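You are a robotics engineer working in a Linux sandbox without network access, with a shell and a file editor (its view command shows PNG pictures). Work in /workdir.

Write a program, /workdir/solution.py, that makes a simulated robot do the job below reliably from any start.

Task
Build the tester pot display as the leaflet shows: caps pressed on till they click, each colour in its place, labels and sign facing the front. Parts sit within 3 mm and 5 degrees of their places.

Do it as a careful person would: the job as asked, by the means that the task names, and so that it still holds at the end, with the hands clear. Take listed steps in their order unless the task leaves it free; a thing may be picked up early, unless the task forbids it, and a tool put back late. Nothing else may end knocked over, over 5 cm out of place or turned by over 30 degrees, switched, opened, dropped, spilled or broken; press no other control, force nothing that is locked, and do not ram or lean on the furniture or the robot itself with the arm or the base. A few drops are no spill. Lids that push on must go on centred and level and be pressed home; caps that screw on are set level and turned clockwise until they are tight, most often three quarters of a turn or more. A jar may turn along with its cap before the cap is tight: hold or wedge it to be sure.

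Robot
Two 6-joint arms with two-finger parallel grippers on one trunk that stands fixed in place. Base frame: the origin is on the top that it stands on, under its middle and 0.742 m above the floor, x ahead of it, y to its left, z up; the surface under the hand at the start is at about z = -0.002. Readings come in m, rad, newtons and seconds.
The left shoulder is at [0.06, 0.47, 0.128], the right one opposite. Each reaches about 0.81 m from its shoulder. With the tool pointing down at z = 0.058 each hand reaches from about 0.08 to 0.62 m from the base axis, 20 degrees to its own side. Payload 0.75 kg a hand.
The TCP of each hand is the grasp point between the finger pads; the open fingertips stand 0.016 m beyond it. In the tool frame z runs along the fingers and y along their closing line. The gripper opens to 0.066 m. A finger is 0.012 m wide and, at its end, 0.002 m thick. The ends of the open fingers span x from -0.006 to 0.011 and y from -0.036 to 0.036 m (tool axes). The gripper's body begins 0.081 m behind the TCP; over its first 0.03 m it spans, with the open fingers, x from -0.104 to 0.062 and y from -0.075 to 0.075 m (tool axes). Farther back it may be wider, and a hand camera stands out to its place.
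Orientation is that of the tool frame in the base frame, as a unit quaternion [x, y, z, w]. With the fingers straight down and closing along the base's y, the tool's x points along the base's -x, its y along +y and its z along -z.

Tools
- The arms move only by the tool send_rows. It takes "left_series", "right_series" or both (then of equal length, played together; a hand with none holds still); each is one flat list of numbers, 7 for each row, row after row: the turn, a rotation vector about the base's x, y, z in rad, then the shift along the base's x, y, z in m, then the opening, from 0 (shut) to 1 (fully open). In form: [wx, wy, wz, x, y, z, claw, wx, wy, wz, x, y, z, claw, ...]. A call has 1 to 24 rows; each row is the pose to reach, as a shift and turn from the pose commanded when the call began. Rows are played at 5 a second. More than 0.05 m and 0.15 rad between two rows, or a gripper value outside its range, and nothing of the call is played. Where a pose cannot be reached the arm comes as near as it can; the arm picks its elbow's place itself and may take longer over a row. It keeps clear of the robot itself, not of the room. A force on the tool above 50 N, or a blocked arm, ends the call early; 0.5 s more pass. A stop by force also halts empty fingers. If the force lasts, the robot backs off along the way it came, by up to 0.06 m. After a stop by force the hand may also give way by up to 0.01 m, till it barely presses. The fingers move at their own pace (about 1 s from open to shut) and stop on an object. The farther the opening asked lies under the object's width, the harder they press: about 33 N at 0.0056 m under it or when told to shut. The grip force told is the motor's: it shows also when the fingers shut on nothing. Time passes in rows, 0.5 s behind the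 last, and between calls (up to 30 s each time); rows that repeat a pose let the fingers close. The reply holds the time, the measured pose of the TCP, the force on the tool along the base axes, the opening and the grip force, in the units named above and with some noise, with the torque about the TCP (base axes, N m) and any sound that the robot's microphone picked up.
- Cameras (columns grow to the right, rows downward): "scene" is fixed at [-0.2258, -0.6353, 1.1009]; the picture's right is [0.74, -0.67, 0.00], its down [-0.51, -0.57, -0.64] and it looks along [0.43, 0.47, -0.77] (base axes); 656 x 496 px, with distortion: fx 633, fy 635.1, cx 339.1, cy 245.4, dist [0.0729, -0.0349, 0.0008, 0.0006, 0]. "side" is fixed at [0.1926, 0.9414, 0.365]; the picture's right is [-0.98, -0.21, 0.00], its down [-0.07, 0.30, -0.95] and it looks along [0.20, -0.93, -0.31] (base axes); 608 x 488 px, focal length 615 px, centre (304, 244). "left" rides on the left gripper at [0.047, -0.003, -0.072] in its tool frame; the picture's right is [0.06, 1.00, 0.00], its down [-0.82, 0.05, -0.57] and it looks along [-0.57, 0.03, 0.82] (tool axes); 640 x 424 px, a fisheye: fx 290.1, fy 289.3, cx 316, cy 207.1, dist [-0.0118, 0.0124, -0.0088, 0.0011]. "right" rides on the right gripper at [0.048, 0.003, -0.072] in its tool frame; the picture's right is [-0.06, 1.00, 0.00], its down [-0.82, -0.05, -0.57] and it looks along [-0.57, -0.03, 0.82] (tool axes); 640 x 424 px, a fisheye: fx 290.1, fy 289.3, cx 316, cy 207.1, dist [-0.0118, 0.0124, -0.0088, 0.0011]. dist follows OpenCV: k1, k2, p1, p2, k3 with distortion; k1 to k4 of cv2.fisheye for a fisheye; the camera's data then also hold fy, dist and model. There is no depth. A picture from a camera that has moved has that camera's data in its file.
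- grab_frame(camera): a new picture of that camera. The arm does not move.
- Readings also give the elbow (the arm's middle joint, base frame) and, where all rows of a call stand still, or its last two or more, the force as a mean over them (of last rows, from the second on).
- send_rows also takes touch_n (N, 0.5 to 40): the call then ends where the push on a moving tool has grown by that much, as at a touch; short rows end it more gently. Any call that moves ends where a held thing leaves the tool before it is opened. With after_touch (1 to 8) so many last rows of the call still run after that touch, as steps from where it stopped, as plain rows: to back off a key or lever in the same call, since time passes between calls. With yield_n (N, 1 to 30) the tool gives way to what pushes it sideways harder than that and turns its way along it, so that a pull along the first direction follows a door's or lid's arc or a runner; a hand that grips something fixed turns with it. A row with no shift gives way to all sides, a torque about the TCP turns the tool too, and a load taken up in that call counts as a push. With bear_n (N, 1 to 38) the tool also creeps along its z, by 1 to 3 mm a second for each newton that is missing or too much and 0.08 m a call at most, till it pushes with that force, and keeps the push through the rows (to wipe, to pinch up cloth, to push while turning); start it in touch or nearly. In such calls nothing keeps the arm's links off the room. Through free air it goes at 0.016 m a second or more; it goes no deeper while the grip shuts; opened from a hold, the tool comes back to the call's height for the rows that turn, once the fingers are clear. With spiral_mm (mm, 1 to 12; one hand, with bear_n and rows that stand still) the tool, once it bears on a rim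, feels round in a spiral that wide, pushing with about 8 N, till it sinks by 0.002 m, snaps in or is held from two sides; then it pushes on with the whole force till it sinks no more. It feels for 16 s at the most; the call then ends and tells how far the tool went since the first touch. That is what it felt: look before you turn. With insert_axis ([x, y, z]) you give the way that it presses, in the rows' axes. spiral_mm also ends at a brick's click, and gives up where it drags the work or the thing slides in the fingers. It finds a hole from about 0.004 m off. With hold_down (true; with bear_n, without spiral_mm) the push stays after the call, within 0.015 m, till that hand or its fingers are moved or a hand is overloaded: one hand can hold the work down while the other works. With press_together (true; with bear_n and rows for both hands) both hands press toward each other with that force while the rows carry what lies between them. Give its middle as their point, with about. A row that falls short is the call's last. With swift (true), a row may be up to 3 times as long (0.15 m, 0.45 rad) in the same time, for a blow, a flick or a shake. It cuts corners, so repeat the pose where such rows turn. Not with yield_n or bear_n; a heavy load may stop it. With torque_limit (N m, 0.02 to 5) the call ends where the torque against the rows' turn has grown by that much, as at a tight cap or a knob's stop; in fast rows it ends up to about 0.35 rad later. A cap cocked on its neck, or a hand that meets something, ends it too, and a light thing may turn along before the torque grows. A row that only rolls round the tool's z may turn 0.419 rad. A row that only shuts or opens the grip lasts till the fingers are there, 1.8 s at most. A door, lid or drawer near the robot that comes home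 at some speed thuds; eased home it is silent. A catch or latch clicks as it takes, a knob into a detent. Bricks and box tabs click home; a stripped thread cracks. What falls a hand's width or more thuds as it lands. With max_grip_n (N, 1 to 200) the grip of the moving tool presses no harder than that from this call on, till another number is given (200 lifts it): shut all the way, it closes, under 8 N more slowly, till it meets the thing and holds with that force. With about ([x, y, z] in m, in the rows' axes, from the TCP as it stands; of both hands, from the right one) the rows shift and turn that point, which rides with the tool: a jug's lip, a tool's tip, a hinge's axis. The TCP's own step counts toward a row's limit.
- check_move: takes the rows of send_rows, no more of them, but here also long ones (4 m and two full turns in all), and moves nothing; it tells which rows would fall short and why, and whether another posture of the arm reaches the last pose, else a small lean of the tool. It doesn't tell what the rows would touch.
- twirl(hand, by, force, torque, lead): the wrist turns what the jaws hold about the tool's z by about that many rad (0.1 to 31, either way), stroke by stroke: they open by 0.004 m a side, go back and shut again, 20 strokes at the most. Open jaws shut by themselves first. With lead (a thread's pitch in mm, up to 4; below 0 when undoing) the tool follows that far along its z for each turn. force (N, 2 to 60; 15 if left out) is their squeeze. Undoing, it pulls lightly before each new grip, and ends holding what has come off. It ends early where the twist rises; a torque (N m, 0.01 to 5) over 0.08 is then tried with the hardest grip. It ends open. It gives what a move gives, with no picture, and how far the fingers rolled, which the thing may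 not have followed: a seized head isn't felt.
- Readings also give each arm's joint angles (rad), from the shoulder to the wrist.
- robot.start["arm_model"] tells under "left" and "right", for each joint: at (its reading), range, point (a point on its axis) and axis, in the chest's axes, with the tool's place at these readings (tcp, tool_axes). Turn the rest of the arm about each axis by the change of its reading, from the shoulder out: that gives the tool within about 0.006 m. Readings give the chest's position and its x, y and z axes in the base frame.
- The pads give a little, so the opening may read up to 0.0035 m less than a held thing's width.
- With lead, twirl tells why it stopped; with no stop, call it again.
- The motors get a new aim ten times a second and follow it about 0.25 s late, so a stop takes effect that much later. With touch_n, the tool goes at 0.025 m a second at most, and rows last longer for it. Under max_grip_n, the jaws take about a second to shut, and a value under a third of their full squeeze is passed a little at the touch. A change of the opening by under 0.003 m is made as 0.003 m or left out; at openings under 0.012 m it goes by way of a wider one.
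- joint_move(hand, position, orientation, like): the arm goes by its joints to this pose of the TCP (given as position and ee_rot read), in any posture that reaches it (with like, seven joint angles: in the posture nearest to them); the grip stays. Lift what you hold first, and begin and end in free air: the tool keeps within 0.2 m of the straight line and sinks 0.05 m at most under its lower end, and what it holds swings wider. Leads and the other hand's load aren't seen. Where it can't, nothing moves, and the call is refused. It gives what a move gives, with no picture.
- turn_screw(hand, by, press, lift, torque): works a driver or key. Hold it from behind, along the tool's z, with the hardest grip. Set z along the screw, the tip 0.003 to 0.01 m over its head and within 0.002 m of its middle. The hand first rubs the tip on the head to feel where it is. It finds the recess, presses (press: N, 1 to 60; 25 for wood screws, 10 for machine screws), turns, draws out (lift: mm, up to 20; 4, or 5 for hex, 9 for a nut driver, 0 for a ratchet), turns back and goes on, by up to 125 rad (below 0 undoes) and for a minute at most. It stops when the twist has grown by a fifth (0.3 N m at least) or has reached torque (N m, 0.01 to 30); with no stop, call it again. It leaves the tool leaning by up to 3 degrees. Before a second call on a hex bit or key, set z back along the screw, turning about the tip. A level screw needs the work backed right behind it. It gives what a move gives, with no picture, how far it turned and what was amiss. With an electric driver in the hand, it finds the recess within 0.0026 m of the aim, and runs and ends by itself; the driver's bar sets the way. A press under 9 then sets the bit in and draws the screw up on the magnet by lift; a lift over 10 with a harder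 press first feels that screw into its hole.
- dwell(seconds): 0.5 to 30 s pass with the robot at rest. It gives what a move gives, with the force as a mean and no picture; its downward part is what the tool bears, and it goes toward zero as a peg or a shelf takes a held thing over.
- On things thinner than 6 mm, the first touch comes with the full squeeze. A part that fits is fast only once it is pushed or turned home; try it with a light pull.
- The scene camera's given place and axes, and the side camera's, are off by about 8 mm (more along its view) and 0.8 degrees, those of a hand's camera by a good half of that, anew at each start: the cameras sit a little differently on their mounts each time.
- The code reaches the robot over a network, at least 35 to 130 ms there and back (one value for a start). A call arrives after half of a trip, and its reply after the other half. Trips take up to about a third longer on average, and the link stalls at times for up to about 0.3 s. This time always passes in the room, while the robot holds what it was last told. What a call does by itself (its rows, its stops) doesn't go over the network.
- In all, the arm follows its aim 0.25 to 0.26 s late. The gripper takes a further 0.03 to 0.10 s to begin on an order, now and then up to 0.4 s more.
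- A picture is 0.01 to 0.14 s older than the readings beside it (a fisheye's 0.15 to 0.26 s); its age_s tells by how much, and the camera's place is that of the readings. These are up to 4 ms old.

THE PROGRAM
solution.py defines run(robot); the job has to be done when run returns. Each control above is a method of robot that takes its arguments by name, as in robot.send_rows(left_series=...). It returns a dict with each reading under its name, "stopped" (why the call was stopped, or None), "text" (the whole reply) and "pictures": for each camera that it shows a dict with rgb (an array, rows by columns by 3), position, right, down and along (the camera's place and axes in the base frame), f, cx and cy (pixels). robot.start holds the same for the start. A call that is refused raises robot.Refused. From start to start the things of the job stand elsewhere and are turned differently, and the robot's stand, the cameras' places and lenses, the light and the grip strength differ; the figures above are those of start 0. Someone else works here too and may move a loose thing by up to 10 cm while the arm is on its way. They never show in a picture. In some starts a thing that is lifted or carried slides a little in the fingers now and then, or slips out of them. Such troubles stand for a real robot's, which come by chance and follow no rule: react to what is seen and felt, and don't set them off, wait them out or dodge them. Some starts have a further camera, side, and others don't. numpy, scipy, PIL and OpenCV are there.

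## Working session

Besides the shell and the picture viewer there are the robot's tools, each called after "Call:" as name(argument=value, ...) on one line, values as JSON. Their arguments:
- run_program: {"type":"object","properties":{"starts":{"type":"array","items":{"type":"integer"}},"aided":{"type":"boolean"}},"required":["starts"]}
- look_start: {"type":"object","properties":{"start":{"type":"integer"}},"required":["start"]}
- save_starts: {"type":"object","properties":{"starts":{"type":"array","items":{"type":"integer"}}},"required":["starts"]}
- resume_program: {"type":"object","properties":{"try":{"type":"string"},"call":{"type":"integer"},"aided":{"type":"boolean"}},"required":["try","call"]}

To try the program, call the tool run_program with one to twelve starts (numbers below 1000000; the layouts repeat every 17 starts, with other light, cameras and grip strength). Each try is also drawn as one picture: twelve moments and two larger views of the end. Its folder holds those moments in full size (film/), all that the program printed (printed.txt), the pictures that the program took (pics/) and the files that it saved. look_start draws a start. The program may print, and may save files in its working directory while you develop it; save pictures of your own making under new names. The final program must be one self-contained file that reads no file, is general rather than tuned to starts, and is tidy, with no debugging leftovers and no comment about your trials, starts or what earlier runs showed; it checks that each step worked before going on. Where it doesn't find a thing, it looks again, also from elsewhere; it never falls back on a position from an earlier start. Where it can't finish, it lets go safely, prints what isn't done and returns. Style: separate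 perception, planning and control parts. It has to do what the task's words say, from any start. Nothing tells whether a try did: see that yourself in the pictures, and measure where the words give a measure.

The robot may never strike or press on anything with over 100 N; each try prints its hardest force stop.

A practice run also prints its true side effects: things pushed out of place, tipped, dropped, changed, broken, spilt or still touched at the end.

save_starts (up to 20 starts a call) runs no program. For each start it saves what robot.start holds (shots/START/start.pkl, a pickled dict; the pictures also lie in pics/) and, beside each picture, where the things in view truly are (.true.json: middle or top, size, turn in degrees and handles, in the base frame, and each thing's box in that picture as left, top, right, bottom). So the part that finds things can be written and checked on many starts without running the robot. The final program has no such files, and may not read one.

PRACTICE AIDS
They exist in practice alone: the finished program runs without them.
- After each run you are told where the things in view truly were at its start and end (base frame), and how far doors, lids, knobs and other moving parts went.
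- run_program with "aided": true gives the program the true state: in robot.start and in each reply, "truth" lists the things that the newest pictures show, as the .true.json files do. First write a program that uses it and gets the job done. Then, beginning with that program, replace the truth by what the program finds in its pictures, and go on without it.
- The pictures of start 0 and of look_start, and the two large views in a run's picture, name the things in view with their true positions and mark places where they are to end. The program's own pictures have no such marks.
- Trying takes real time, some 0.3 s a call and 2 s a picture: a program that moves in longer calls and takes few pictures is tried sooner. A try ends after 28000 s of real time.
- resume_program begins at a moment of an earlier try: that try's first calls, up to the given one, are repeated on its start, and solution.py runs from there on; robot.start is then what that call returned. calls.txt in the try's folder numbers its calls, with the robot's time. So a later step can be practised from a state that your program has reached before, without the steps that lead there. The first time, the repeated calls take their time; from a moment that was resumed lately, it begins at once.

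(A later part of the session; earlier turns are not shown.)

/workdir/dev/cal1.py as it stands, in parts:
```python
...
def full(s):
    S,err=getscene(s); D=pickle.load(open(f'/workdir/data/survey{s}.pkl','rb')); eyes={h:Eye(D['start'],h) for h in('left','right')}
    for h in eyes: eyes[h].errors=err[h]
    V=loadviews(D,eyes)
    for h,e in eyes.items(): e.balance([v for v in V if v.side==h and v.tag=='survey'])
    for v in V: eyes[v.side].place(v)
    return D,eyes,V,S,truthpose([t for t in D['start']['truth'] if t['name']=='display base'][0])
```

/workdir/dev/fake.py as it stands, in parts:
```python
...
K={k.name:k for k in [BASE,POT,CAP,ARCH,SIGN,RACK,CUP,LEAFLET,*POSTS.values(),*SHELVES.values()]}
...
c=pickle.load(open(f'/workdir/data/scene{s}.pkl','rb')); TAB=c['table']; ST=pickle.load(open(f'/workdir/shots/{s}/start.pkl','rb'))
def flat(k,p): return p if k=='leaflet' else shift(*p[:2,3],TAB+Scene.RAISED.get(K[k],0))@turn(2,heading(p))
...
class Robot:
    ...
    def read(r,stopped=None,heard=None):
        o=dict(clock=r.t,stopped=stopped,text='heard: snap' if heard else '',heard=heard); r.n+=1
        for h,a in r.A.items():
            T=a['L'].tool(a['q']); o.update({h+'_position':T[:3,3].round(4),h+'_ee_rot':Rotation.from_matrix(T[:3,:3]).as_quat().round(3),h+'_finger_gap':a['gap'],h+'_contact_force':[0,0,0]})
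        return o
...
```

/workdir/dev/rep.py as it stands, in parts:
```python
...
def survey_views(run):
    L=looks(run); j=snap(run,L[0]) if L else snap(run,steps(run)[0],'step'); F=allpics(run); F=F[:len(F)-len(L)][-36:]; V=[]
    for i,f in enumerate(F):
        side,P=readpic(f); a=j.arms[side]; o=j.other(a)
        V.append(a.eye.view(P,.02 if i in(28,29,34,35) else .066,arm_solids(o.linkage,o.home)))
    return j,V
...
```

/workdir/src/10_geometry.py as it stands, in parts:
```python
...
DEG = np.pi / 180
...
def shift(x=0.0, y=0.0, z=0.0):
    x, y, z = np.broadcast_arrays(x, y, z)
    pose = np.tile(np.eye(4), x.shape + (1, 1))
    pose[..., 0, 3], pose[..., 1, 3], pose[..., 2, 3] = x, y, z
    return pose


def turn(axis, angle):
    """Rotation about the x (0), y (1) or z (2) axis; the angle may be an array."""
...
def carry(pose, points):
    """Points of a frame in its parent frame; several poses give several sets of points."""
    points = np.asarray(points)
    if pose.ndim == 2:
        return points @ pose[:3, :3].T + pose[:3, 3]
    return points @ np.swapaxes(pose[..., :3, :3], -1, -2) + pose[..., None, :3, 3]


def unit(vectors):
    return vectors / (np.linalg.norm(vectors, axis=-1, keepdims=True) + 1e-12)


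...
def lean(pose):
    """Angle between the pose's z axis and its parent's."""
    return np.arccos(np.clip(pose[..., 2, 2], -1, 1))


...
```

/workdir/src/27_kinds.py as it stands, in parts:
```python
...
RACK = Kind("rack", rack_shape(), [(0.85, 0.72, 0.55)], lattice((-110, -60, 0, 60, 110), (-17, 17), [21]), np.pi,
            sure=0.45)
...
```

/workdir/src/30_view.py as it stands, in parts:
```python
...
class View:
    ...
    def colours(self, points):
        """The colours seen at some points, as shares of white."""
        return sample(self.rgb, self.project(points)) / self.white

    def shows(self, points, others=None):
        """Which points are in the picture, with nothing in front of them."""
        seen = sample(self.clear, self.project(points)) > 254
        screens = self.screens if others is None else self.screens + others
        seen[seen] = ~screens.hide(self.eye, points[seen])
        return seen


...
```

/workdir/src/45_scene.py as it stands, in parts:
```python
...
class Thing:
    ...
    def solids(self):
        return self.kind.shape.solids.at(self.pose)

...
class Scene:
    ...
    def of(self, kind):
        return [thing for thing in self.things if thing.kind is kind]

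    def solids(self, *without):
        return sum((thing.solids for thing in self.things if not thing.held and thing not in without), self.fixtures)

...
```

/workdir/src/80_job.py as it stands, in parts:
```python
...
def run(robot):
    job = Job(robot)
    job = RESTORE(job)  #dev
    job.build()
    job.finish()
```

View /workdir/view/a.png

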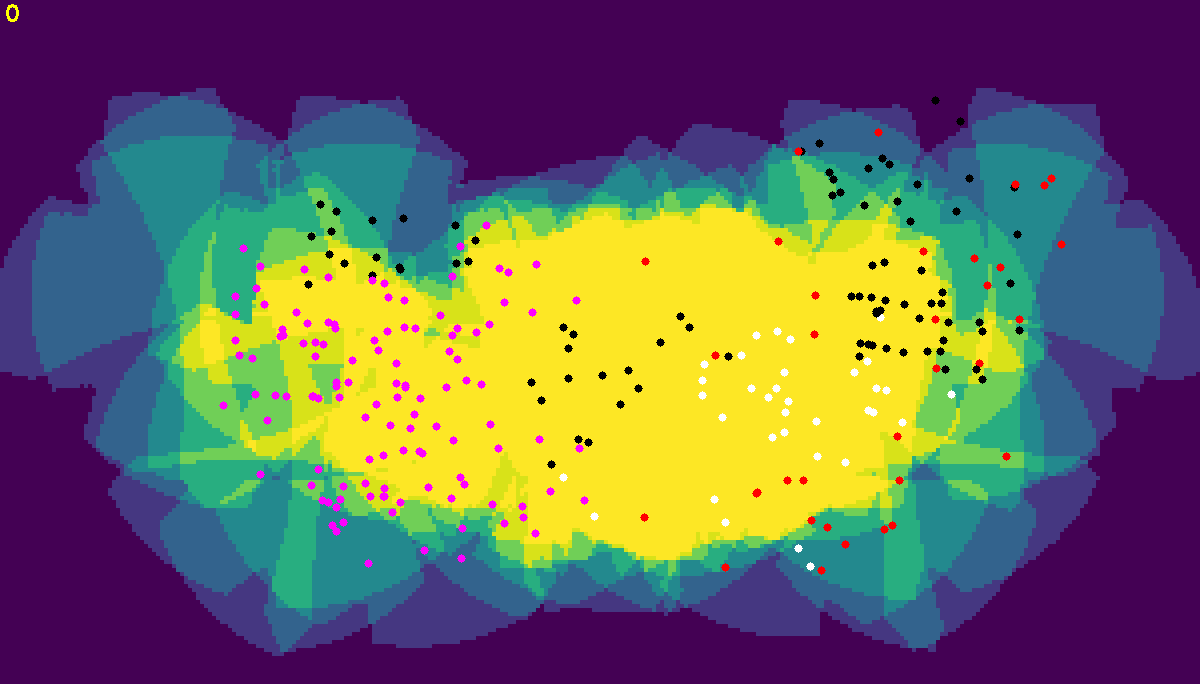

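```bash
cd /workdir/dev && python - <<'E'
s=open('rep.py').read()
s=s.replace("F=F[:len(F)-len(L)][-36:]; V=[]","N=36 if int(run[:3])<34 else 44; F=F[:len(F)-len(L)][-N:]; V=[]").replace("i in(28,29,34,35)","N-i in(8,7,2,1)")
open('rep.py','w').write(s)
E
cat fake.py; cat ft.sh
```

```text
"""Offline stand-in: python fake.py LAYOUT [skip=N] [stop=N] [drop:name:rest] [move:name] [base:N] [slide:name] [spin:name]"""
import sys,os,json,pickle,time
os.environ['OMP_NUM_THREADS']=os.environ['OPENBLAS_NUM_THREADS']='1'
s=int(sys.argv[1]); OPT=dict(a.split('=') for a in sys.argv[2:] if '=' in a); TR=[a.replace('_',' ').split(':') for a in sys.argv[2:] if ':' in a]
d='/workdir/runs/fake%s'%OPT.get('tag',''); os.system(f'rm -rf {d}'); os.makedirs(d+'/pics'); os.chdir(d)
exec(compile(open('/workdir/solution.py').read(),'/workdir/solution.py','exec'))
K={k.name:k for k in [BASE,POT,CAP,ARCH,SIGN,RACK,CUP,LEAFLET,*POSTS.values(),*SHELVES.values()]}
rng=np.random.default_rng(int(OPT.get('seed',0)))
c=pickle.load(open(f'/workdir/data/scene{s}.pkl','rb')); TAB=c['table']; ST=pickle.load(open(f'/workdir/shots/{s}/start.pkl','rb'))
def flat(k,p): return p if k=='leaflet' else shift(*p[:2,3],TAB+Scene.RAISED.get(K[k],0))@turn(2,heading(p))
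W=[Thing(K[k],flat(k,p),n) for k,p,n,f in c['things']]; base=W[0]; STEPS=leaflet_steps()
for t in pickle.load(open(f'/workdir/data/survey{s}.pkl','rb'))['start']['truth']:
    m=next(v for v in t.values() if isinstance(v,list) and len(v)==3)
    if t['name']=='short post' and all(np.hypot(*(w.pose[:2,3]-m[:2]))>.02 for w in W): W.append(Thing(K['short post'],shift(*m[:2],TAB),'short post'))
FIX=sum((Scene.STANDS[t.kind].at(t.pose) for t in W if t.kind in Scene.STANDS),Solids())
def paint(t,p):
    k=t.kind; col=np.tile(PAINTS.get(t.name,k.colours[0]),(len(p),1)); x,y,z=p.T; top=z>k.height-3e-4
    def hole(cx,cy,r,f): col[top&(np.hypot(x-cx,y-cy)<r)]*=f
    if k is POT: col[(np.abs(np.arctan2(x,-y))<LABEL_ANGLE)&(z>.009)&(z<.036)]=CREAM
    if k is BASE:
        for a in row_of(4): hole(a,FRONT_ROW,RECESS_RADIUS,.7)
        for (a,b),g in itertools.product((SHORT_SOCKET,LONG_SOCKET),(-1,1)): hole(a*g,b,SOCKET_RADIUS,.3)
    if 'shelf' in k.name:
        n=3 if 'long' in k.name else 2
        for a in row_of(n): hole(a,0,RECESS_RADIUS,.8)
        for g in(-1,1): col[np.hypot(x-g*(.105 if n==3 else .073),y)<.0055]*=.5
    if k is RACK:
        for a in RACK_HOLES: hole(a,0,.0116,.5)
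    if k is ARCH: col[top&(np.abs(y)<.0026)&(np.abs(x)<.077)]*=.3
    if k is SIGN:
        for a,q in zip(SWATCHES,PAINTS.values()): col[(y<-.0019)&(np.abs(x-a)<.0068)&(z>.0175)&(z<.0345)]=q
    return col
def render(lens,C):
    R=(lens.rays@C[:3,:3].T.astype(np.float32)).reshape(-1,3); e=C[:3,3]
    D=np.where(R[:,2]<-1e-3,(TAB-e[2])/np.minimum(R[:,2],-1e-3),9.); im=np.where((D<2)[:,None],np.float32([.82,.62,.52]),np.float32([.6,.6,.5]))
    for t in W+[None]:
        S=t.solids if t else FIX
        for P,h,dr in zip(S.poses,S.halves,S.drums):
            v=P[:3,3]-e; n=np.linalg.norm(v); r=np.linalg.norm(h)
            I=np.flatnonzero(R@np.float32(v/n)>np.sqrt(1-(r/n)**2)) if r<n else np.arange(len(R))
            o=-v@P[:3,:3]; u=R[I]@P[:3,:3]+1e-9; a,b=(-h-o)/u,(h-o)/u; lo,hi=np.minimum(a,b),np.maximum(a,b)
            if dr:
                A=(u[:,:2]**2).sum(1); Bq=u[:,:2]@o[:2]; q=Bq**2-A*(o[:2]@o[:2]-h[0]**2); q=np.sign(q)*np.sqrt(np.abs(q)); lo[:,0]=(-Bq-q)/A; hi[:,0]=(-Bq+q)/A; lo[:,1]=-9; hi[:,1]=9
            T=lo.max(1); ok=(T<hi.min(1))&(T>0)&(T<D[I]); I,T,u,ax=I[ok],T[ok],u[ok],lo[ok].argmax(1); p=o+T[:,None]*u
            N=np.eye(3)[ax]*np.sign(p)
            if dr: N[ax==0]=unit(p[ax==0]*[1,1,0])
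            sh=.72+.28*(N@P[:3,:3].T)@[.25,.15,.95]; D[I]=T
            im[I]=sh[:,None]*(paint(t,carry(invert(t.pose)@P,p)) if t else [.85,.72,.45])
    im=cv2.GaussianBlur(im.reshape(lens.rays.shape)*215,(0,0),.8); return np.uint8(np.clip(im,0,255))
class Robot:
    class Refused(Exception): pass
    def __init__(r):
        r.t=0; r.n=0; r.A={}; r.masks={}; r.worst=0
        for h in('left','right'):
            L=Linkage(h); q=L.solve(tool_reading(ST,h)); r.A[h]=dict(L=L,q=q,aim=q.copy(),gap=.066,held=None,lens=Lens(ST['pictures'][h]),M=invert(tool_reading(ST,h))@pose_of(ST['pictures'][h]))
        r.start=dict(r.read(),pictures=ST['pictures'])
    def read(r,stopped=None,heard=None):
        o=dict(clock=r.t,stopped=stopped,text='heard: snap' if heard else '',heard=heard); r.n+=1
        for h,a in r.A.items():
            T=a['L'].tool(a['q']); o.update({h+'_position':T[:3,3].round(4),h+'_ee_rot':Rotation.from_matrix(T[:3,:3]).as_quat().round(3),h+'_finger_gap':a['gap'],h+'_contact_force':[0,0,0]})
        return o
    def trouble(r,what,name):
        t=next((t for t in TR if t[0]==what and t[1]==name),None)
        if t: TR.remove(t); print('   !!',t)
        return t
    def free(r,t,pose,c,rad):
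        O=sum((w.solids for w in W if w is not t and not (t is base and w.seat is not None)),FIX+robot_solids(TAB))
        for i in range(3000):
            p=shift(*(c+rad*(1+i/1500)*unit(rng.normal(size=2))*rng.uniform(.3,1)-carry(pose,t.kind.middle)[:2]))@pose
            if O.distance(carry(p,t.kind.skin)).min()>.006: return p
        return t.pose
    def go(r,h,aim):
        a=r.A[h]; L=a['L']; g=L.weight_torques(aim); mid=np.array([0,4+3.6*g[1],1.7*g[2],17*g[3],1+5*g[4],0])/1e3; half=np.array([2.8,10+1.6*abs(g[1]),2.3*abs(g[2]),1.9,3.3,2.8])/1e3
        a['aim']=aim; a['q']=np.clip(a['q'],aim+mid-half,aim+mid+half)+rng.normal(0,3e-4,6); T=L.tool(a['q']); t=a['held']; r.t+=.2
        if t: t.pose=T@a['rel']
        for w in W:
            if np.linalg.norm(w.middle-T[:3,3])<.35 and not w.held:
                cs,rs=hand_balls(a['gap']); dd=min(w.solids.distance(carry(T,finger_points(a['gap']))).min(),(w.solids.distance(carry(T,cs))-rs).min())
                if dd<-.002 and not(w.kind is CAP and a['gap']<.001): print('   !! HIT',r.n,h,w.name,round(dd*1e3,1))
                if np.linalg.norm(w.middle-T[:3,3])<.09 and r.trouble('move',w.name): w.pose=r.free(w,w.pose@turn(2,rng.normal(0,.4)),w.middle[:2],.1)
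        if t and np.linalg.norm(T[:3,3]-a['at'])>.1:
            if r.trouble('slide',t.name): a['rel']=shift(.002,0,.003)@turn(1,.1)@a['rel']
            if r.trouble('spin',t.name): a['rel']=a['rel']@turn(2,.15)
            if r.trouble('base',t.name):
                base.pose=r.free(base,base.pose@turn(2,rng.normal(0,.15)),base.middle[:2],.08)
                for w in W:
                    if w.seat is not None: w.pose=base.pose@w.seat
            if k:=r.trouble('drop',t.name):
                t.pose=r.free(t,shift(z=TAB)@turn(2,rng.uniform(0,7))@t.kind.rests[int(k[2])],T[:2,3],.06); t.held=False; a['held']=None; a['gap']=0.; return 'the held thing left the tool'
    def grip(r,h,g):
        a=r.A[h]; T=a['L'].tool(a['q']); t=a['held']
        if t and g>a['gap']+.002:
            a['held']=None; a['gap']=g
            if all(b['held'] is not t for b in r.A.values()):
                t.held=False; st=min((x for x in STEPS if x.kind is t.kind),key=lambda x:np.linalg.norm((base.pose@x.seat-t.pose)[:3,3])); e=invert(base.pose@st.seat)@t.pose
                if np.linalg.norm(e[:3,3])<.004: t.seat=st.seat@turn(2,heading(e) if t.kind.period==0 else np.round(heading(e)/np.pi)*np.pi); t.pose=base.pose@t.seat
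                else:
                    print('   released',t.name,'at',t.pose[:3,3]*1e3,'lean %.0f'%(lean(t.pose)/DEG))
                    if t.upright: t.pose=shift(*t.pose[:2,3],TAB)@turn(2,heading(t.pose))
        elif not t:
            for w in W:
                if w.kind in GRIPS and g<a['gap']:
                    ys=np.arange(-33,33.1,.25)*1e-3; ins=w.solids.distance(carry(T,np.c_[0*ys+.003,ys,0*ys+.011]))<=0
                    if ins.any() and np.ptp(ys[ins])>g and np.ptp(ys[ins])<a['gap']+.001:
                        a.update(held=w,gap=np.ptp(ys[ins])-.001,rel=shift(y=-ys[ins].mean())@invert(T)@w.pose,at=T[:3,3]); w.held=True; w.seat=None; return
            a['gap']=g
    def send_rows(r,**k):
        h='left' if 'left_series' in k else 'right'; rows=np.reshape(k[h+'_series'],(-1,7)); a=r.A[h]; O=a['L'].tool(a['aim']); last=O
        assert 1<=len(rows)<=24 and np.isfinite(rows).all()
        for w in rows:
            T=make_pose(Rotation.from_rotvec(w[:3]).as_matrix()@O[:3,:3],O[:3,3]+w[3:6]); e=to_twist(invert(last)@T); last=T
            assert np.linalg.norm(e[:3])<=.05 and np.linalg.norm(e[3:])<=.15 and 0<=w[6]<=1,e
            st=r.go(h,a['L'].solve(T))
            if st: a['aim']=a['q']; return r.read(st)
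            r.grip(h,w[6]*.066)
        r.t+=.6; return r.read()
    def joint_move(r,hand,position,orientation,like):
        a=r.A[hand]; st=r.go(hand,a['L'].solve(make_pose(Rotation.from_quat(orientation).as_matrix(),position))); r.t+=.6; heard=None
        for w in W:
            if w.kind is CAP and a['gap']<.001 and w.checked and w.solids.distance(carry(a['L'].tool(a['q']),finger_points(0))).min()<-.003: heard='snap'; w.checked=False
        return r.read(st,heard)
    def dwell(r,seconds): r.t+=seconds; return r.read()
    def grab_frame(r,camera):
        a=r.A[camera]; C=a['L'].tool(a['q'])@a['M']; im=render(a['lens'],C); key=camera,round(a['gap'],4); r.n+=1
        if key not in r.masks: r.masks[key]=np.any([a['lens'].covered(carry(invert(a['M']),x),0) for x in finger_hulls(a['gap'])],0)
        im[r.masks[key]]=30
        if r.n<170: im[:14,280:360]=215
        P=dict({k:v for k,v in ST['pictures'][camera].items() if k in('f','fy','cx','cy','dist')},position=C[:3,3].tolist(),right=C[:3,0].tolist(),down=C[:3,1].tolist(),along=C[:3,2].tolist())
        json.dump(P,open('pics/%03d_%s.json'%(r.n,camera),'w'),default=list); cv2.imwrite('pics/%03d_%s.png'%(r.n,camera),im[...,::-1])
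        return dict(pictures={camera:dict(P,rgb=im)},text='')
_survey=Job.survey
def survey(j):
    if 'skip' not in OPT: return _survey(j)
    for a in j.arms.values(): a.relax(); j.leave(a); a.eye.white[:]=215
    sc=j.scene; sc.set_base(base.pose.copy()); sc.fixtures+=FIX; sc.clutter=Solids(**c['clutter']); sc.bare_spots=c['bare']
    for w in W[1:]: sc.things.append(Thing(w.kind,w.pose.copy(),w.name,w.kind is POT))
    sc.fence_in(sc.of(LEAFLET))
    for st in j.steps[:int(OPT['skip'])]:
        i=next(i for i,w in enumerate(W) if w.name==st.name and w.seat is None)
        for t in(W[i],sc.things[i]): t.seat=st.seat; t.pose=base.pose@st.seat
        j.placed[st]=sc.things[i]
    j.steps=j.steps[:int(OPT.get('stop',99))]; j.reviewed='stop' in OPT
Job.survey=survey
R=Robot()
if 'plan' in OPT:
    OPT['skip']=0; j=Job(R); j.survey(); out=[]; t0=time.time()
    for st in j.steps:
        t=j.part_for(st)
        try:
            p=j.planner.transfer(t,base.pose@st.seat); h=p.hold if p.other_hold is None else p.other_hold
            if p.cost>2: out.append('%s %s %.1f %s%.0f'%(st.name,p.side[0],p.cost,'' if p.stage is None else 'STAGE ' if p.other_hold is None else 'AIR ',np.arctan2(-h[2,0],-h[2,2])/DEG))
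        except Setback as e: out.append('%s NOWAY'%st.name)
        t.seat=st.seat; t.pose=base.pose@st.seat
    print('%.0fs'%(time.time()-t0),' | '.join(out)); sys.exit()
run(R)
print('t %.0f calls %d seated %d/19'%(R.t,R.n,sum(w.seat is not None for w in W)),'labels',np.round([heading(w.seat)/DEG for w in W if w.kind is POT and w.seat is not None],1),'held',[a['held'].name for a in R.A.values() if a['held']])
#!/bin/bash
# ft.sh "args1" "args2" ... : run fake.py, two at a time
i=0; for a in "$@"; do i=$((i+1)); echo "$a tag=$i"; done | xargs -P2 -I{} bash -c 'o=$(python /workdir/dev/fake.py {} 2>&1 | grep -v "^cpu" | uniq -w 10 | tail -${N:-8} | cut -c1-200); echo "== {}"; echo "$o"'
```

```bash
cd /workdir/dev && python - <<'E'
s=open('fake.py').read()
s=s.replace("W.append(Thing(K['short post'],shift(*m[:2],TAB),'short post'))","W.append(Thing(K['short post'],shift(*m[:2],TAB) if not t['tilt'] else shift(.2566,-.3736,TAB+.0214)@turn(2,1.9)@turn(1,71*DEG)@shift(z=-.0385),'short post'))")
s=s.replace("W=[Thing(K[k],flat(k,p),n) for k,p,n,f in c['things']]","W=[Thing(K[k],flat(k,p),n) for k,p,n,f in c['things'] if k=='leaflet' or lean(p)<.3]").replace("if r.n<170","if r.n<205")
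open('fake.py','w').write(s)
E
time N=6 ./ft.sh "12 skip=4 stop=7" "0 skip=4 stop=7" "13 plan=1" "14 plan=1" "11 plan=1" "15 plan=1" "16 plan=1" "4 plan=1" "8 plan=1" "7 plan=1" "9 plan=1" "1 plan=1" "2 plan=1" "3 plan=1" "5 plan=1" "6 plan=1" "10 plan=1"
```

```text
== 12 skip=4 stop=7 tag=1
The display is built.
t 133 calls 122 seated 7/19 labels [0.0 0.0 0.0 0.0] held []
== 0 skip=4 stop=7 tag=2
The display is built.
t 126 calls 121 seated 7/19 labels [0.0 0.0 0.0 0.0] held []
== 14 plan=1 tag=4
5s arch l 5.5 AIR -30 | sign r 3.1 10
== 13 plan=1 tag=3
5s short shelf r 2.7 -42 | sign r 5.0 AIR -42
== 11 plan=1 tag=5
5s green l 2.3 42 | pink l 2.3 -42 | arch l 5.5 AIR -30
== 15 plan=1 tag=6
5s cap r 2.5 -42 | sign r 6.2 AIR -55
== 16 plan=1 tag=7
4s cap r 2.2 -30 | arch l 2.1 -55
== 4 plan=1 tag=8
4s green r 3.3 55 | arch l 2.1 -55 | sign r 3.9 -42
== 7 plan=1 tag=10
5s 
== 8 plan=1 tag=9
6s short shelf r 3.7 STAGE -0 | sign r 4.9 AIR -30
== 9 plan=1 tag=11
5s 
== 1 plan=1 tag=12
4s 
== 2 plan=1 tag=13
5s green l 2.5 STAGE -0 | sign r 2.3 -55
== 3 plan=1 tag=14
5s arch l 5.5 AIR -30
== 5 plan=1 tag=15
5s sign r 2.5 -55
== 6 plan=1 tag=16
4s cap r 3.3 -42 | sign r 3.5 42
== 10 plan=1 tag=17
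4s 
real	0m52.430s
user	1m34.694s
sys	0m3.919s
```

```bash
cd /workdir/dev && grep STEP ../runs/fake1/trace.txt; time N=8 ./ft.sh "12" "4 drop:short_post:1 drop:cap:1 move:teal drop:pink:1"; grep -h "traces\|stock" ../runs/fake1/trace.txt ../runs/fake2/trace.txt | cut -c1-160
```

```text
6 10s STEP short post right 1.0   tilt 30
43 47s STEP short post right 0.1   tilt 10
80 85s STEP long shelf right 0.4   tilt 0
== 4 drop:short_post:1 drop:cap:1 move:teal drop:pink:1 tag=2
Setback: the right arm was stopped: the held thing left the tool.
   !! ['drop', 'cap', '1']
Setback: the right arm was stopped: the held thing left the tool.
   !! ['drop', 'pink', '1']
Setback: the left arm was stopped: the held thing left the tool.
   released pink at [ 221.5 -141.0   -4.2] lean 0
The display is built.
t 1727 calls 1482 seated 19/19 labels [-1.1 -0.5 -0.2 -0.8  0.1  0.0 -0.6  0.2 -1.1] held []
== 12 tag=1
   released long post at [425.8  14.5   0.3] lean 0
Setback: the arch is not where it was.
Not done: arch, sign.
t 1680 calls 1328 seated 16/19 labels [ 0.1  0.3 -0.0  0.2  0.0 -0.3 -0.1 -0.2  0.1] held []
201 283s stock ['short post'] []
201 283s   traces short post 0.07 [580.4 -361.4 20.1] 95 0.06 [574.7 -307.4 17.1] 87 0.06 [589.3 -378.0 8.9] 83
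214 302s   traces short post 0.61 [268.7 -407.6 5.7] 72 0.61 [268.7 -407.6 5.7] 72 0.16 [396.0 -393.5 -2.1] 0
227 320s   traces short post 0.65 [268.8 -407.6 5.5] 71 0.65 [268.8 -407.5 5.5] 71 0.65 [268.8 -407.5 5.5] 71
978 1168s   traces arch 0.28 [371.0 30.6 -2.4] 3 0.22 [370.3 38.5 3.9] 1 0.19 [375.6 56.0 3.9] 2
991 1187s   traces arch 0.51 [336.6 35.6 -2.6] 2 0.45 [342.0 38.8 0.4] 2 0.42 [387.4 25.2 -2.1] 0
1005 1206s   traces arch 0.31 [386.7 21.9 -3.9] 1 0.21 [358.5 47.4 1.5] 2 0.20 [337.9 36.9 3.4] 1
1019 1226s   traces arch 0.29 [386.7 21.9 -3.9] 1 0.21 [324.4 36.2 -3.9] 0 0.18 [306.4 39.9 -4.6] 1
1031 1243s   traces arch 0.29 [386.7 21.9 -3.9] 1 0.25 [330.0 35.1 -4.3] 0 0.17 [350.0 48.9 1.4] 2
1043 1258s   traces arch 0.28 [386.6 21.8 -3.9] 1 0.23 [330.6 35.5 -4.4] 1 0.17 [339.9 40.2 3.0] 1
1058 1281s   traces arch 0.14 [595.1 -359.6 -2.9] 0 0.11 [589.1 -346.0 0.3] 1 0.11 [666.1 -337.3 16.8] 86
1070 1297s   traces arch 0.01 [352.1 33.6 121.9] 1
1085 1320s   traces arch 0.01 [352.1 33.6 121.9] 1
1098 1337s   traces arch 0.01 [352.1 33.6 121.9] 1
1113 1361s   traces arch 0.13 [659.6 -343.0 13.3] 82 0.10 [584.8 -370.8 98.9] 176 0.10 [587.1 -358.5 91.6] 175
1126 1378s   traces arch 0.01 [352.1 33.6 121.9] 1
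1126 1378s   traces arch 0.32 [386.6 22.0 -3.8] 1 0.19 [341.0 36.0 3.4] 1 0.17 [358.5 45.9 1.4] 1
1142 1406s   traces arch 0.41 [386.5 22.6 -3.7] 0 0.41 [386.2 22.4 -3.8] 1 0.33 [343.0 49.0 5.1] 8
1158 1430s   traces arch 0.35 [332.5 34.8 -4.1] 0 0.21 [370.1 38.7 3.6] 1 0.19 [367.3 27.1 -3.2] 7
1171 1451s   traces arch 0.52 [335.9 33.8 -3.9] 0 0.32 [370.5 39.8 7.9] 2 0.32 [369.6 42.3 6.1] 4
1186 1474s   traces arch 0.32 [386.8 22.3 -3.9] 0 0.31 [319.3 36.6 -4.1] 1 0.20 [337.8 37.1 3.5] 1
1200 1493s   traces arch 0.29 [386.8 22.6 -3.9] 0 0.21 [323.8 36.1 -3.7] 1 0.18 [305.9 40.6 -4.6] 1
1212 1510s   traces arch 0.29 [386.8 22.6 -3.9] 0 0.25 [327.1 35.9 -4.2] 0 0.17 [349.9 48.8 1.3] 2
1224 1525s   traces arch 0.28 [386.6 21.8 -4.1] 1 0.17 [347.7 43.6 5.2] 4 0.16 [340.9 41.0 3.9] 0
1239 1549s   traces arch 0.12 [592.4 -356.3 -3.0] 2 0.11 [591.7 -360.6 100.5] 173 0.10 [590.3 -371.9 95.8] 179
1251 1564s   traces arch 0.04 [283.4 -202.8 25.4] 86 0.01 [352.4 33.9 121.9] 1
1266 1587s   traces arch 0.01 [352.4 33.9 121.9] 1
1279 1604s   traces arch 0.01 [352.4 33.9 121.9] 1
1294 1629s   traces arch 0.14 [659.4 -343.4 14.0] 82 0.10 [593.6 -354.6 0.2] 1 0.10 [584.9 -370.5 98.7] 176
1307 1645s   traces arch 0.01 [352.4 33.9 121.9] 1
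1307 1645s   traces arch 0.32 [386.8 22.1 -3.8] 0 0.17 [340.1 36.7 3.9] 1 0.17 [358.3 46.1 1.2] 1
1323 1673s   traces arch 0.41 [385.7 22.4 -3.8] 1 0.41 [385.9 22.7 -3.7] 0 0.33 [342.9 48.1 5.0] 7
197 279s stock ['short post'] []
197 279s   traces short post 0.03 [554.0 -570.4 -2.2] 0 0.02 [475.5 -608.1 -2.7] 1 0.01 [698.5 -347.8 -1.2] 0
210 298s   traces short post 0.19 [116.7 -318.2 14.8] 2 0.05 [396.5 -597.5 -1.8] 0 0.05 [399.6 -603.5 -4.4] 4
225 325s   traces short post 0.04 [149.6 -308.4 0.4] 0 0.03 [123.9 -288.9 -2.7] 0 0.02 [143.2 -328.4 -1.9] 0
237 339s   traces short post 0.04 [117.6 -325.9 -0.7] 0 0.03 [133.8 -299.1 -1.9] 0 0.03 [113.1 -287.5 -2.6] 0
249 354s   traces short post 0.10 [376.5 93.9 -4.6] 0 0.09 [353.9 59.4 -3.5] 0 0.06 [283.7 59.8 -1.9] 0
263 376s   traces short post 0.04 [249.4 196.5 6.3] 2 0.03 [133.1 90.7 -4.7] 0 0.03 [250.3 196.6 0.5] 0
276 394s   traces short post 0.08 [319.2 265.8 9.5] 5 0.07 [319.6 264.8 -4.3] 0 0.04 [209.6 243.8 -5.6] 0
291 417s   traces short post 0.56 [567.6 -554.8 -2.1] 1 0.56 [567.9 -554.6 -2.0] 0 0.15 [484.6 -542.9 22.2] 12
305 442s   traces short post 0.65 [567.4 -555.2 -1.8] 1 0.65 [567.4 -555.2 -1.8] 1 0.64 [567.5 -555.0 -1.7] 0
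642 779s   traces short post 0.63 [165.7 -211.7 8.8] 90 0.63 [165.7 -211.7 8.8] 90 0.11 [171.4 -218.4 -0.6] 0
654 793s   traces short post 0.62 [166.0 -211.9 8.6] 90 0.61 [166.0 -211.9 8.6] 90 0.60 [165.9 -211.8 8.8] 90
796 946s   traces cap 0.63 [580.9 -433.0 -1.6] 1 0.61 [580.8 -432.8 14.6] 179 0.61 [516.7 -345.0 9.0] 94
810 966s   traces cap 0.73 [580.9 -432.7 13.9] 180 0.65 [581.0 -432.7 -2.2] 1 0.13 [591.6 -427.7 18.4] 97
875 1036s   traces cap 0.65 [517.3 -344.7 8.3] 92 0.62 [523.3 -329.6 7.9] 90 0.45 [521.1 -338.4 18.5] 169
887 1051s   traces cap 0.69 [523.7 -329.3 7.4] 90 0.69 [523.7 -329.3 7.4] 90 0.60 [517.9 -344.3 7.5] 90
957 1129s   traces teal 0.74 [197.7 222.0 -2.4] 0 0.74 [197.7 222.0 -2.4] 0 0.74 [197.7 222.0 -2.4] 0
969 1143s   traces teal 0.60 [198.0 221.6 -2.4] 0 0.60 [198.0 221.6 -2.4] 0 0.60 [197.9 221.6 -2.4] 0
1235 1425s   traces pink 0.73 [355.0 162.4 19.0] 89 0.69 [347.5 109.1 20.3] 92 0.26 [351.3 137.4 19.4] 88
1247 1439s   traces pink 0.61 [355.3 161.6 19.7] 90 0.61 [355.3 161.6 19.8] 90 0.55 [347.5 108.6 20.7] 92
real	6m3.723s
user	9m42.929s
sys	0m9.273s
```

```bash
cd /workdir/dev && grep -n "STEP long post" ../runs/fake1/trace.txt; awk '/STEP long post/{n++} n==2' ../runs/fake1/trace.txt | head -32 | cut -c1-150; cat > t4.py <<'E'
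from cal1 import *
for s in range(17):
    D,eyes,V,S,T=full(s); P=np.c_[S.bare_spots,np.full(len(S.bare_spots),S.table)]; P=P[(np.abs(P[:,1])<.55)&(P[:,0]<.55)]; out=[]
    for h in ('right',):
        C=np.concatenate([v.colours(P[v.shows(P,S.solids())&(np.linalg.norm(P-v.eye,axis=1)<.45)]) for v in V if v.side==h]); m=np.median(C,0)
        ang=lambda C:np.arccos(np.clip(unit(C+.03)@unit(m+.03),-1,1))
        Q=np.concatenate([carry(t.pose,t.kind.probes) for t in S.things if 'post' in t.name]); Q=Q[Q[:,2]>.03]
        Cp=np.concatenate([v.colours(Q[v.shows(Q)&(np.linalg.norm(Q-v.eye,axis=1)<.4)]) for v in V if v.side==h])
        R=carry(S.of(RACK)[0].pose,RACK.probes); Cr=np.concatenate([v.colours(R[v.shows(R)&(np.linalg.norm(R-v.eye,axis=1)<.4)]) for v in V if v.side==h])
        print(s,'table',m,'spread',np.percentile(ang(C),[50,80,95])*100,'post',np.median(Cp,0),np.percentile(ang(Cp),[20,50])*100,'rack',np.median(Cr,0),np.percentile(ang(Cr),[20,50])*100)
E
python t4.py
```

```text
271:713 863s STEP long post right 0.1   tilt 10
292:750 900s STEP long post right 0.3   tilt 20
750 900s STEP long post right 0.3   tilt 20
755 908s   track long post score 0.09 (0.54 0.38 0.77) moved [-0.6 0.1 -0.1 -0.0 0.0 0.0]
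759 912s   track long post score 0.42 (0.54 0.32 0.74) moved [0.3 -0.5 0.1 -0.2 -0.2 -0.0]
761 914s   gap 18.8 hold off [-0.1 -0.0 0.2 0.1 -0.1 0.1]
768 925s   display 0.86 244 [-0.0 -0.3 0.0 -0.1 -0.0 0.0] [0.3 0.3 0.4]
768 925s   held 0.52 0.59 27 [0.1 -0.1 -1.2 0.2 0.0 0.1] [1.2 -0.1 -3.2 0.1 -0.6 0.1] SLID
772 928s   display 0.89 244 [0.0 0.1 0.1 -0.1 -0.0 0.0] [0.3 0.3 0.3]
772 928s   held 0.59 0.59 26 [0.0 -0.0 -0.1 0.0 0.0 0.0] [0.1 -0.0 -0.2 0.0 -0.0 0.0] 
773 929s   lower [0.7 -0.6 21.6] [0.0]
774 929s   lower [0.3 -0.1 18.5] [0.0]
775 930s   lower [0.7 -0.2 15.7] [0.0]
776 931s   lower [0.5 -0.4 11.4] [0.0]
777 932s   lower [0.5 0.1 8.8] [0.0]
778 933s   lower [0.6 -0.8 5.3] [0.0]
779 933s   lower [0.0 -0.2 1.3] [0.0]
780 934s   lower [-0.3 -0.2 -0.6] [0.0]
782 935s   held 0.59 0.59 26 [0.0 -0.0 0.0 0.0 -0.0 0.0] [0.0 -0.0 0.0 0.0 -0.0 0.0] 
782 935s   height [-0.6]
788 940s   display 0.73 316 [-0.0 -0.0 -0.1 -0.1 0.0 0.0] [0.3 0.3 0.3]
788 940s   misfit long post 0.30 31 [0.1 0.0 -1.0 -0.0 0.3 0.0] 1.3
788 940s snapshot cpu 125
788 940s STEP short shelf right 1.8   tilt 30
792 947s   track short shelf score 0.81 (0.92 0.72 0.59) moved [1.0 0.1 -0.1 -0.0 -0.0 0.0]
796 950s   track short shelf score 0.81 (0.92 0.71 0.58) moved [0.0 0.1 -0.1 0.0 -0.0 -0.0]
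798 952s   gap 52.8 hold off [0.1 0.4 0.2 0.1 0.1 0.0]
805 964s   display 0.70 106 [-0.7 0.4 0.2 0.1 0.0 -0.1] [0.7 0.4 0.4]
805 964s   held 0.84 0.84 133 [0.1 -0.1 0.1 0.0 -0.1 -0.0] [0.1 -0.1 0.1 0.0 -0.1 -0.0] 
809 967s   display 0.70 103 [0.1 -0.1 0.1 0.1 0.0 0.0] [0.8 0.4 0.4]
809 967s   held 0.82 0.82 133 [0.0 -0.0 -0.0 -0.0 0.0 -0.0] [0.0 -0.0 -0.0 -0.0 0.0 -0.0] 
810 968s   lower [-0.0 0.1 32.4 -0.0 0.0 32.7] [0.0]
811 969s   lower [0.1 -0.1 28.6 0.1 -0.1 28.9] [0.0]
812 969s   lower [0.2 0.0 25.5 0.2 0.1 25.8] [0.0]
0 table [0.69 0.56 0.49] spread [1.19 2.17 3.35] post [0.59 0.48 0.32] [7.61 9.45] rack [0.82 0.7  0.54] [4.18 4.57]
1 table [0.81 0.65 0.47] spread [1.18 2.39 3.84] post [0.61 0.47 0.28] [5.25 7.32] rack [0.87 0.72 0.54] [1.73 3.97]
2 table [0.92 0.82 0.8 ] spread [1.01 1.73 2.51] post [0.66 0.57 0.38] [11.85 14.65] rack [0.89 0.81 0.62] [7.88 9.54]
3 table [0.69 0.63 0.44] spread [1.51 2.83 4.26] post [0.63 0.5  0.31] [7.78 8.82] rack [0.84 0.68 0.49] [4.5 5.5]
4 table [0.74 0.62 0.46] spread [1.42 2.77 4.32] post [0.58 0.46 0.28] [3.85 6.33] rack [0.95 0.82 0.62] [1.25 2.76]
5 table [0.8  0.67 0.48] spread [1.81 3.26 4.71] post [0.66 0.54 0.33] [4.42 6.36] rack [0.88 0.74 0.53] [1.3  2.47]
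6 table [0.75 0.68 0.45] spread [1.48 2.75 4.11] post [0.66 0.5  0.34] [6.53 7.69] rack [0.87 0.76 0.54] [3.45 4.25]
7 table [0.66 0.53 0.37] spread [1.38 2.84 4.72] post [0.51 0.38 0.24] [2.46 5.18] rack [0.75 0.63 0.46] [1.81 3.9 ]
8 table [0.59 0.44 0.38] spread [1.36 2.71 5.22] post [0.47 0.38 0.25] [6.53 8.11] rack [0.77 0.65 0.46] [6.03 6.55]
9 table [0.76 0.7  0.47] spread [1.27 2.48 4.79] post [0.54 0.44 0.29] [4.13 5.14] rack [0.8  0.68 0.5 ] [3.83 4.47]
10 table [0.68 0.59 0.44] spread [1.19 2.3  3.85] post [0.67 0.55 0.33] [6.83 8.28] rack [0.98 0.85 0.61] [1.09 3.09]
11 table [0.75 0.61 0.44] spread [1.27 2.31 4.02] post [0.56 0.43 0.28] [3.18 4.76] rack [0.72 0.59 0.43] [1.   2.32]
12 table [0.79 0.7  0.46] spread [1.6  3.13 4.71] post [0.76 0.59 0.4 ] [5.23 6.1 ] rack [0.93 0.75 0.55] [4.29 5.32]
13 table [0.63 0.5  0.46] spread [0.84 1.53 2.58] post [0.64 0.49 0.31] [11.71 13.46] rack [0.8  0.63 0.45] [7.72 9.27]
14 table [0.81 0.66 0.54] spread [1.09 2.23 3.58] post [0.76 0.61 0.38] [ 8.63 10.3 ] rack [1.01 0.84 0.58] [3.47 5.66]
15 table [0.73 0.55 0.5 ] spread [1.23 2.34 3.94] post [0.66 0.51 0.31] [11.71 14.13] rack [0.94 0.77 0.57] [6.68 7.3 ]
16 table [0.62 0.51 0.42] spread [1.22 2.17 3.46] post [0.5  0.39 0.27] [6.04 8.84] rack [0.86 0.71 0.5 ] [3.28 5.7 ]
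```

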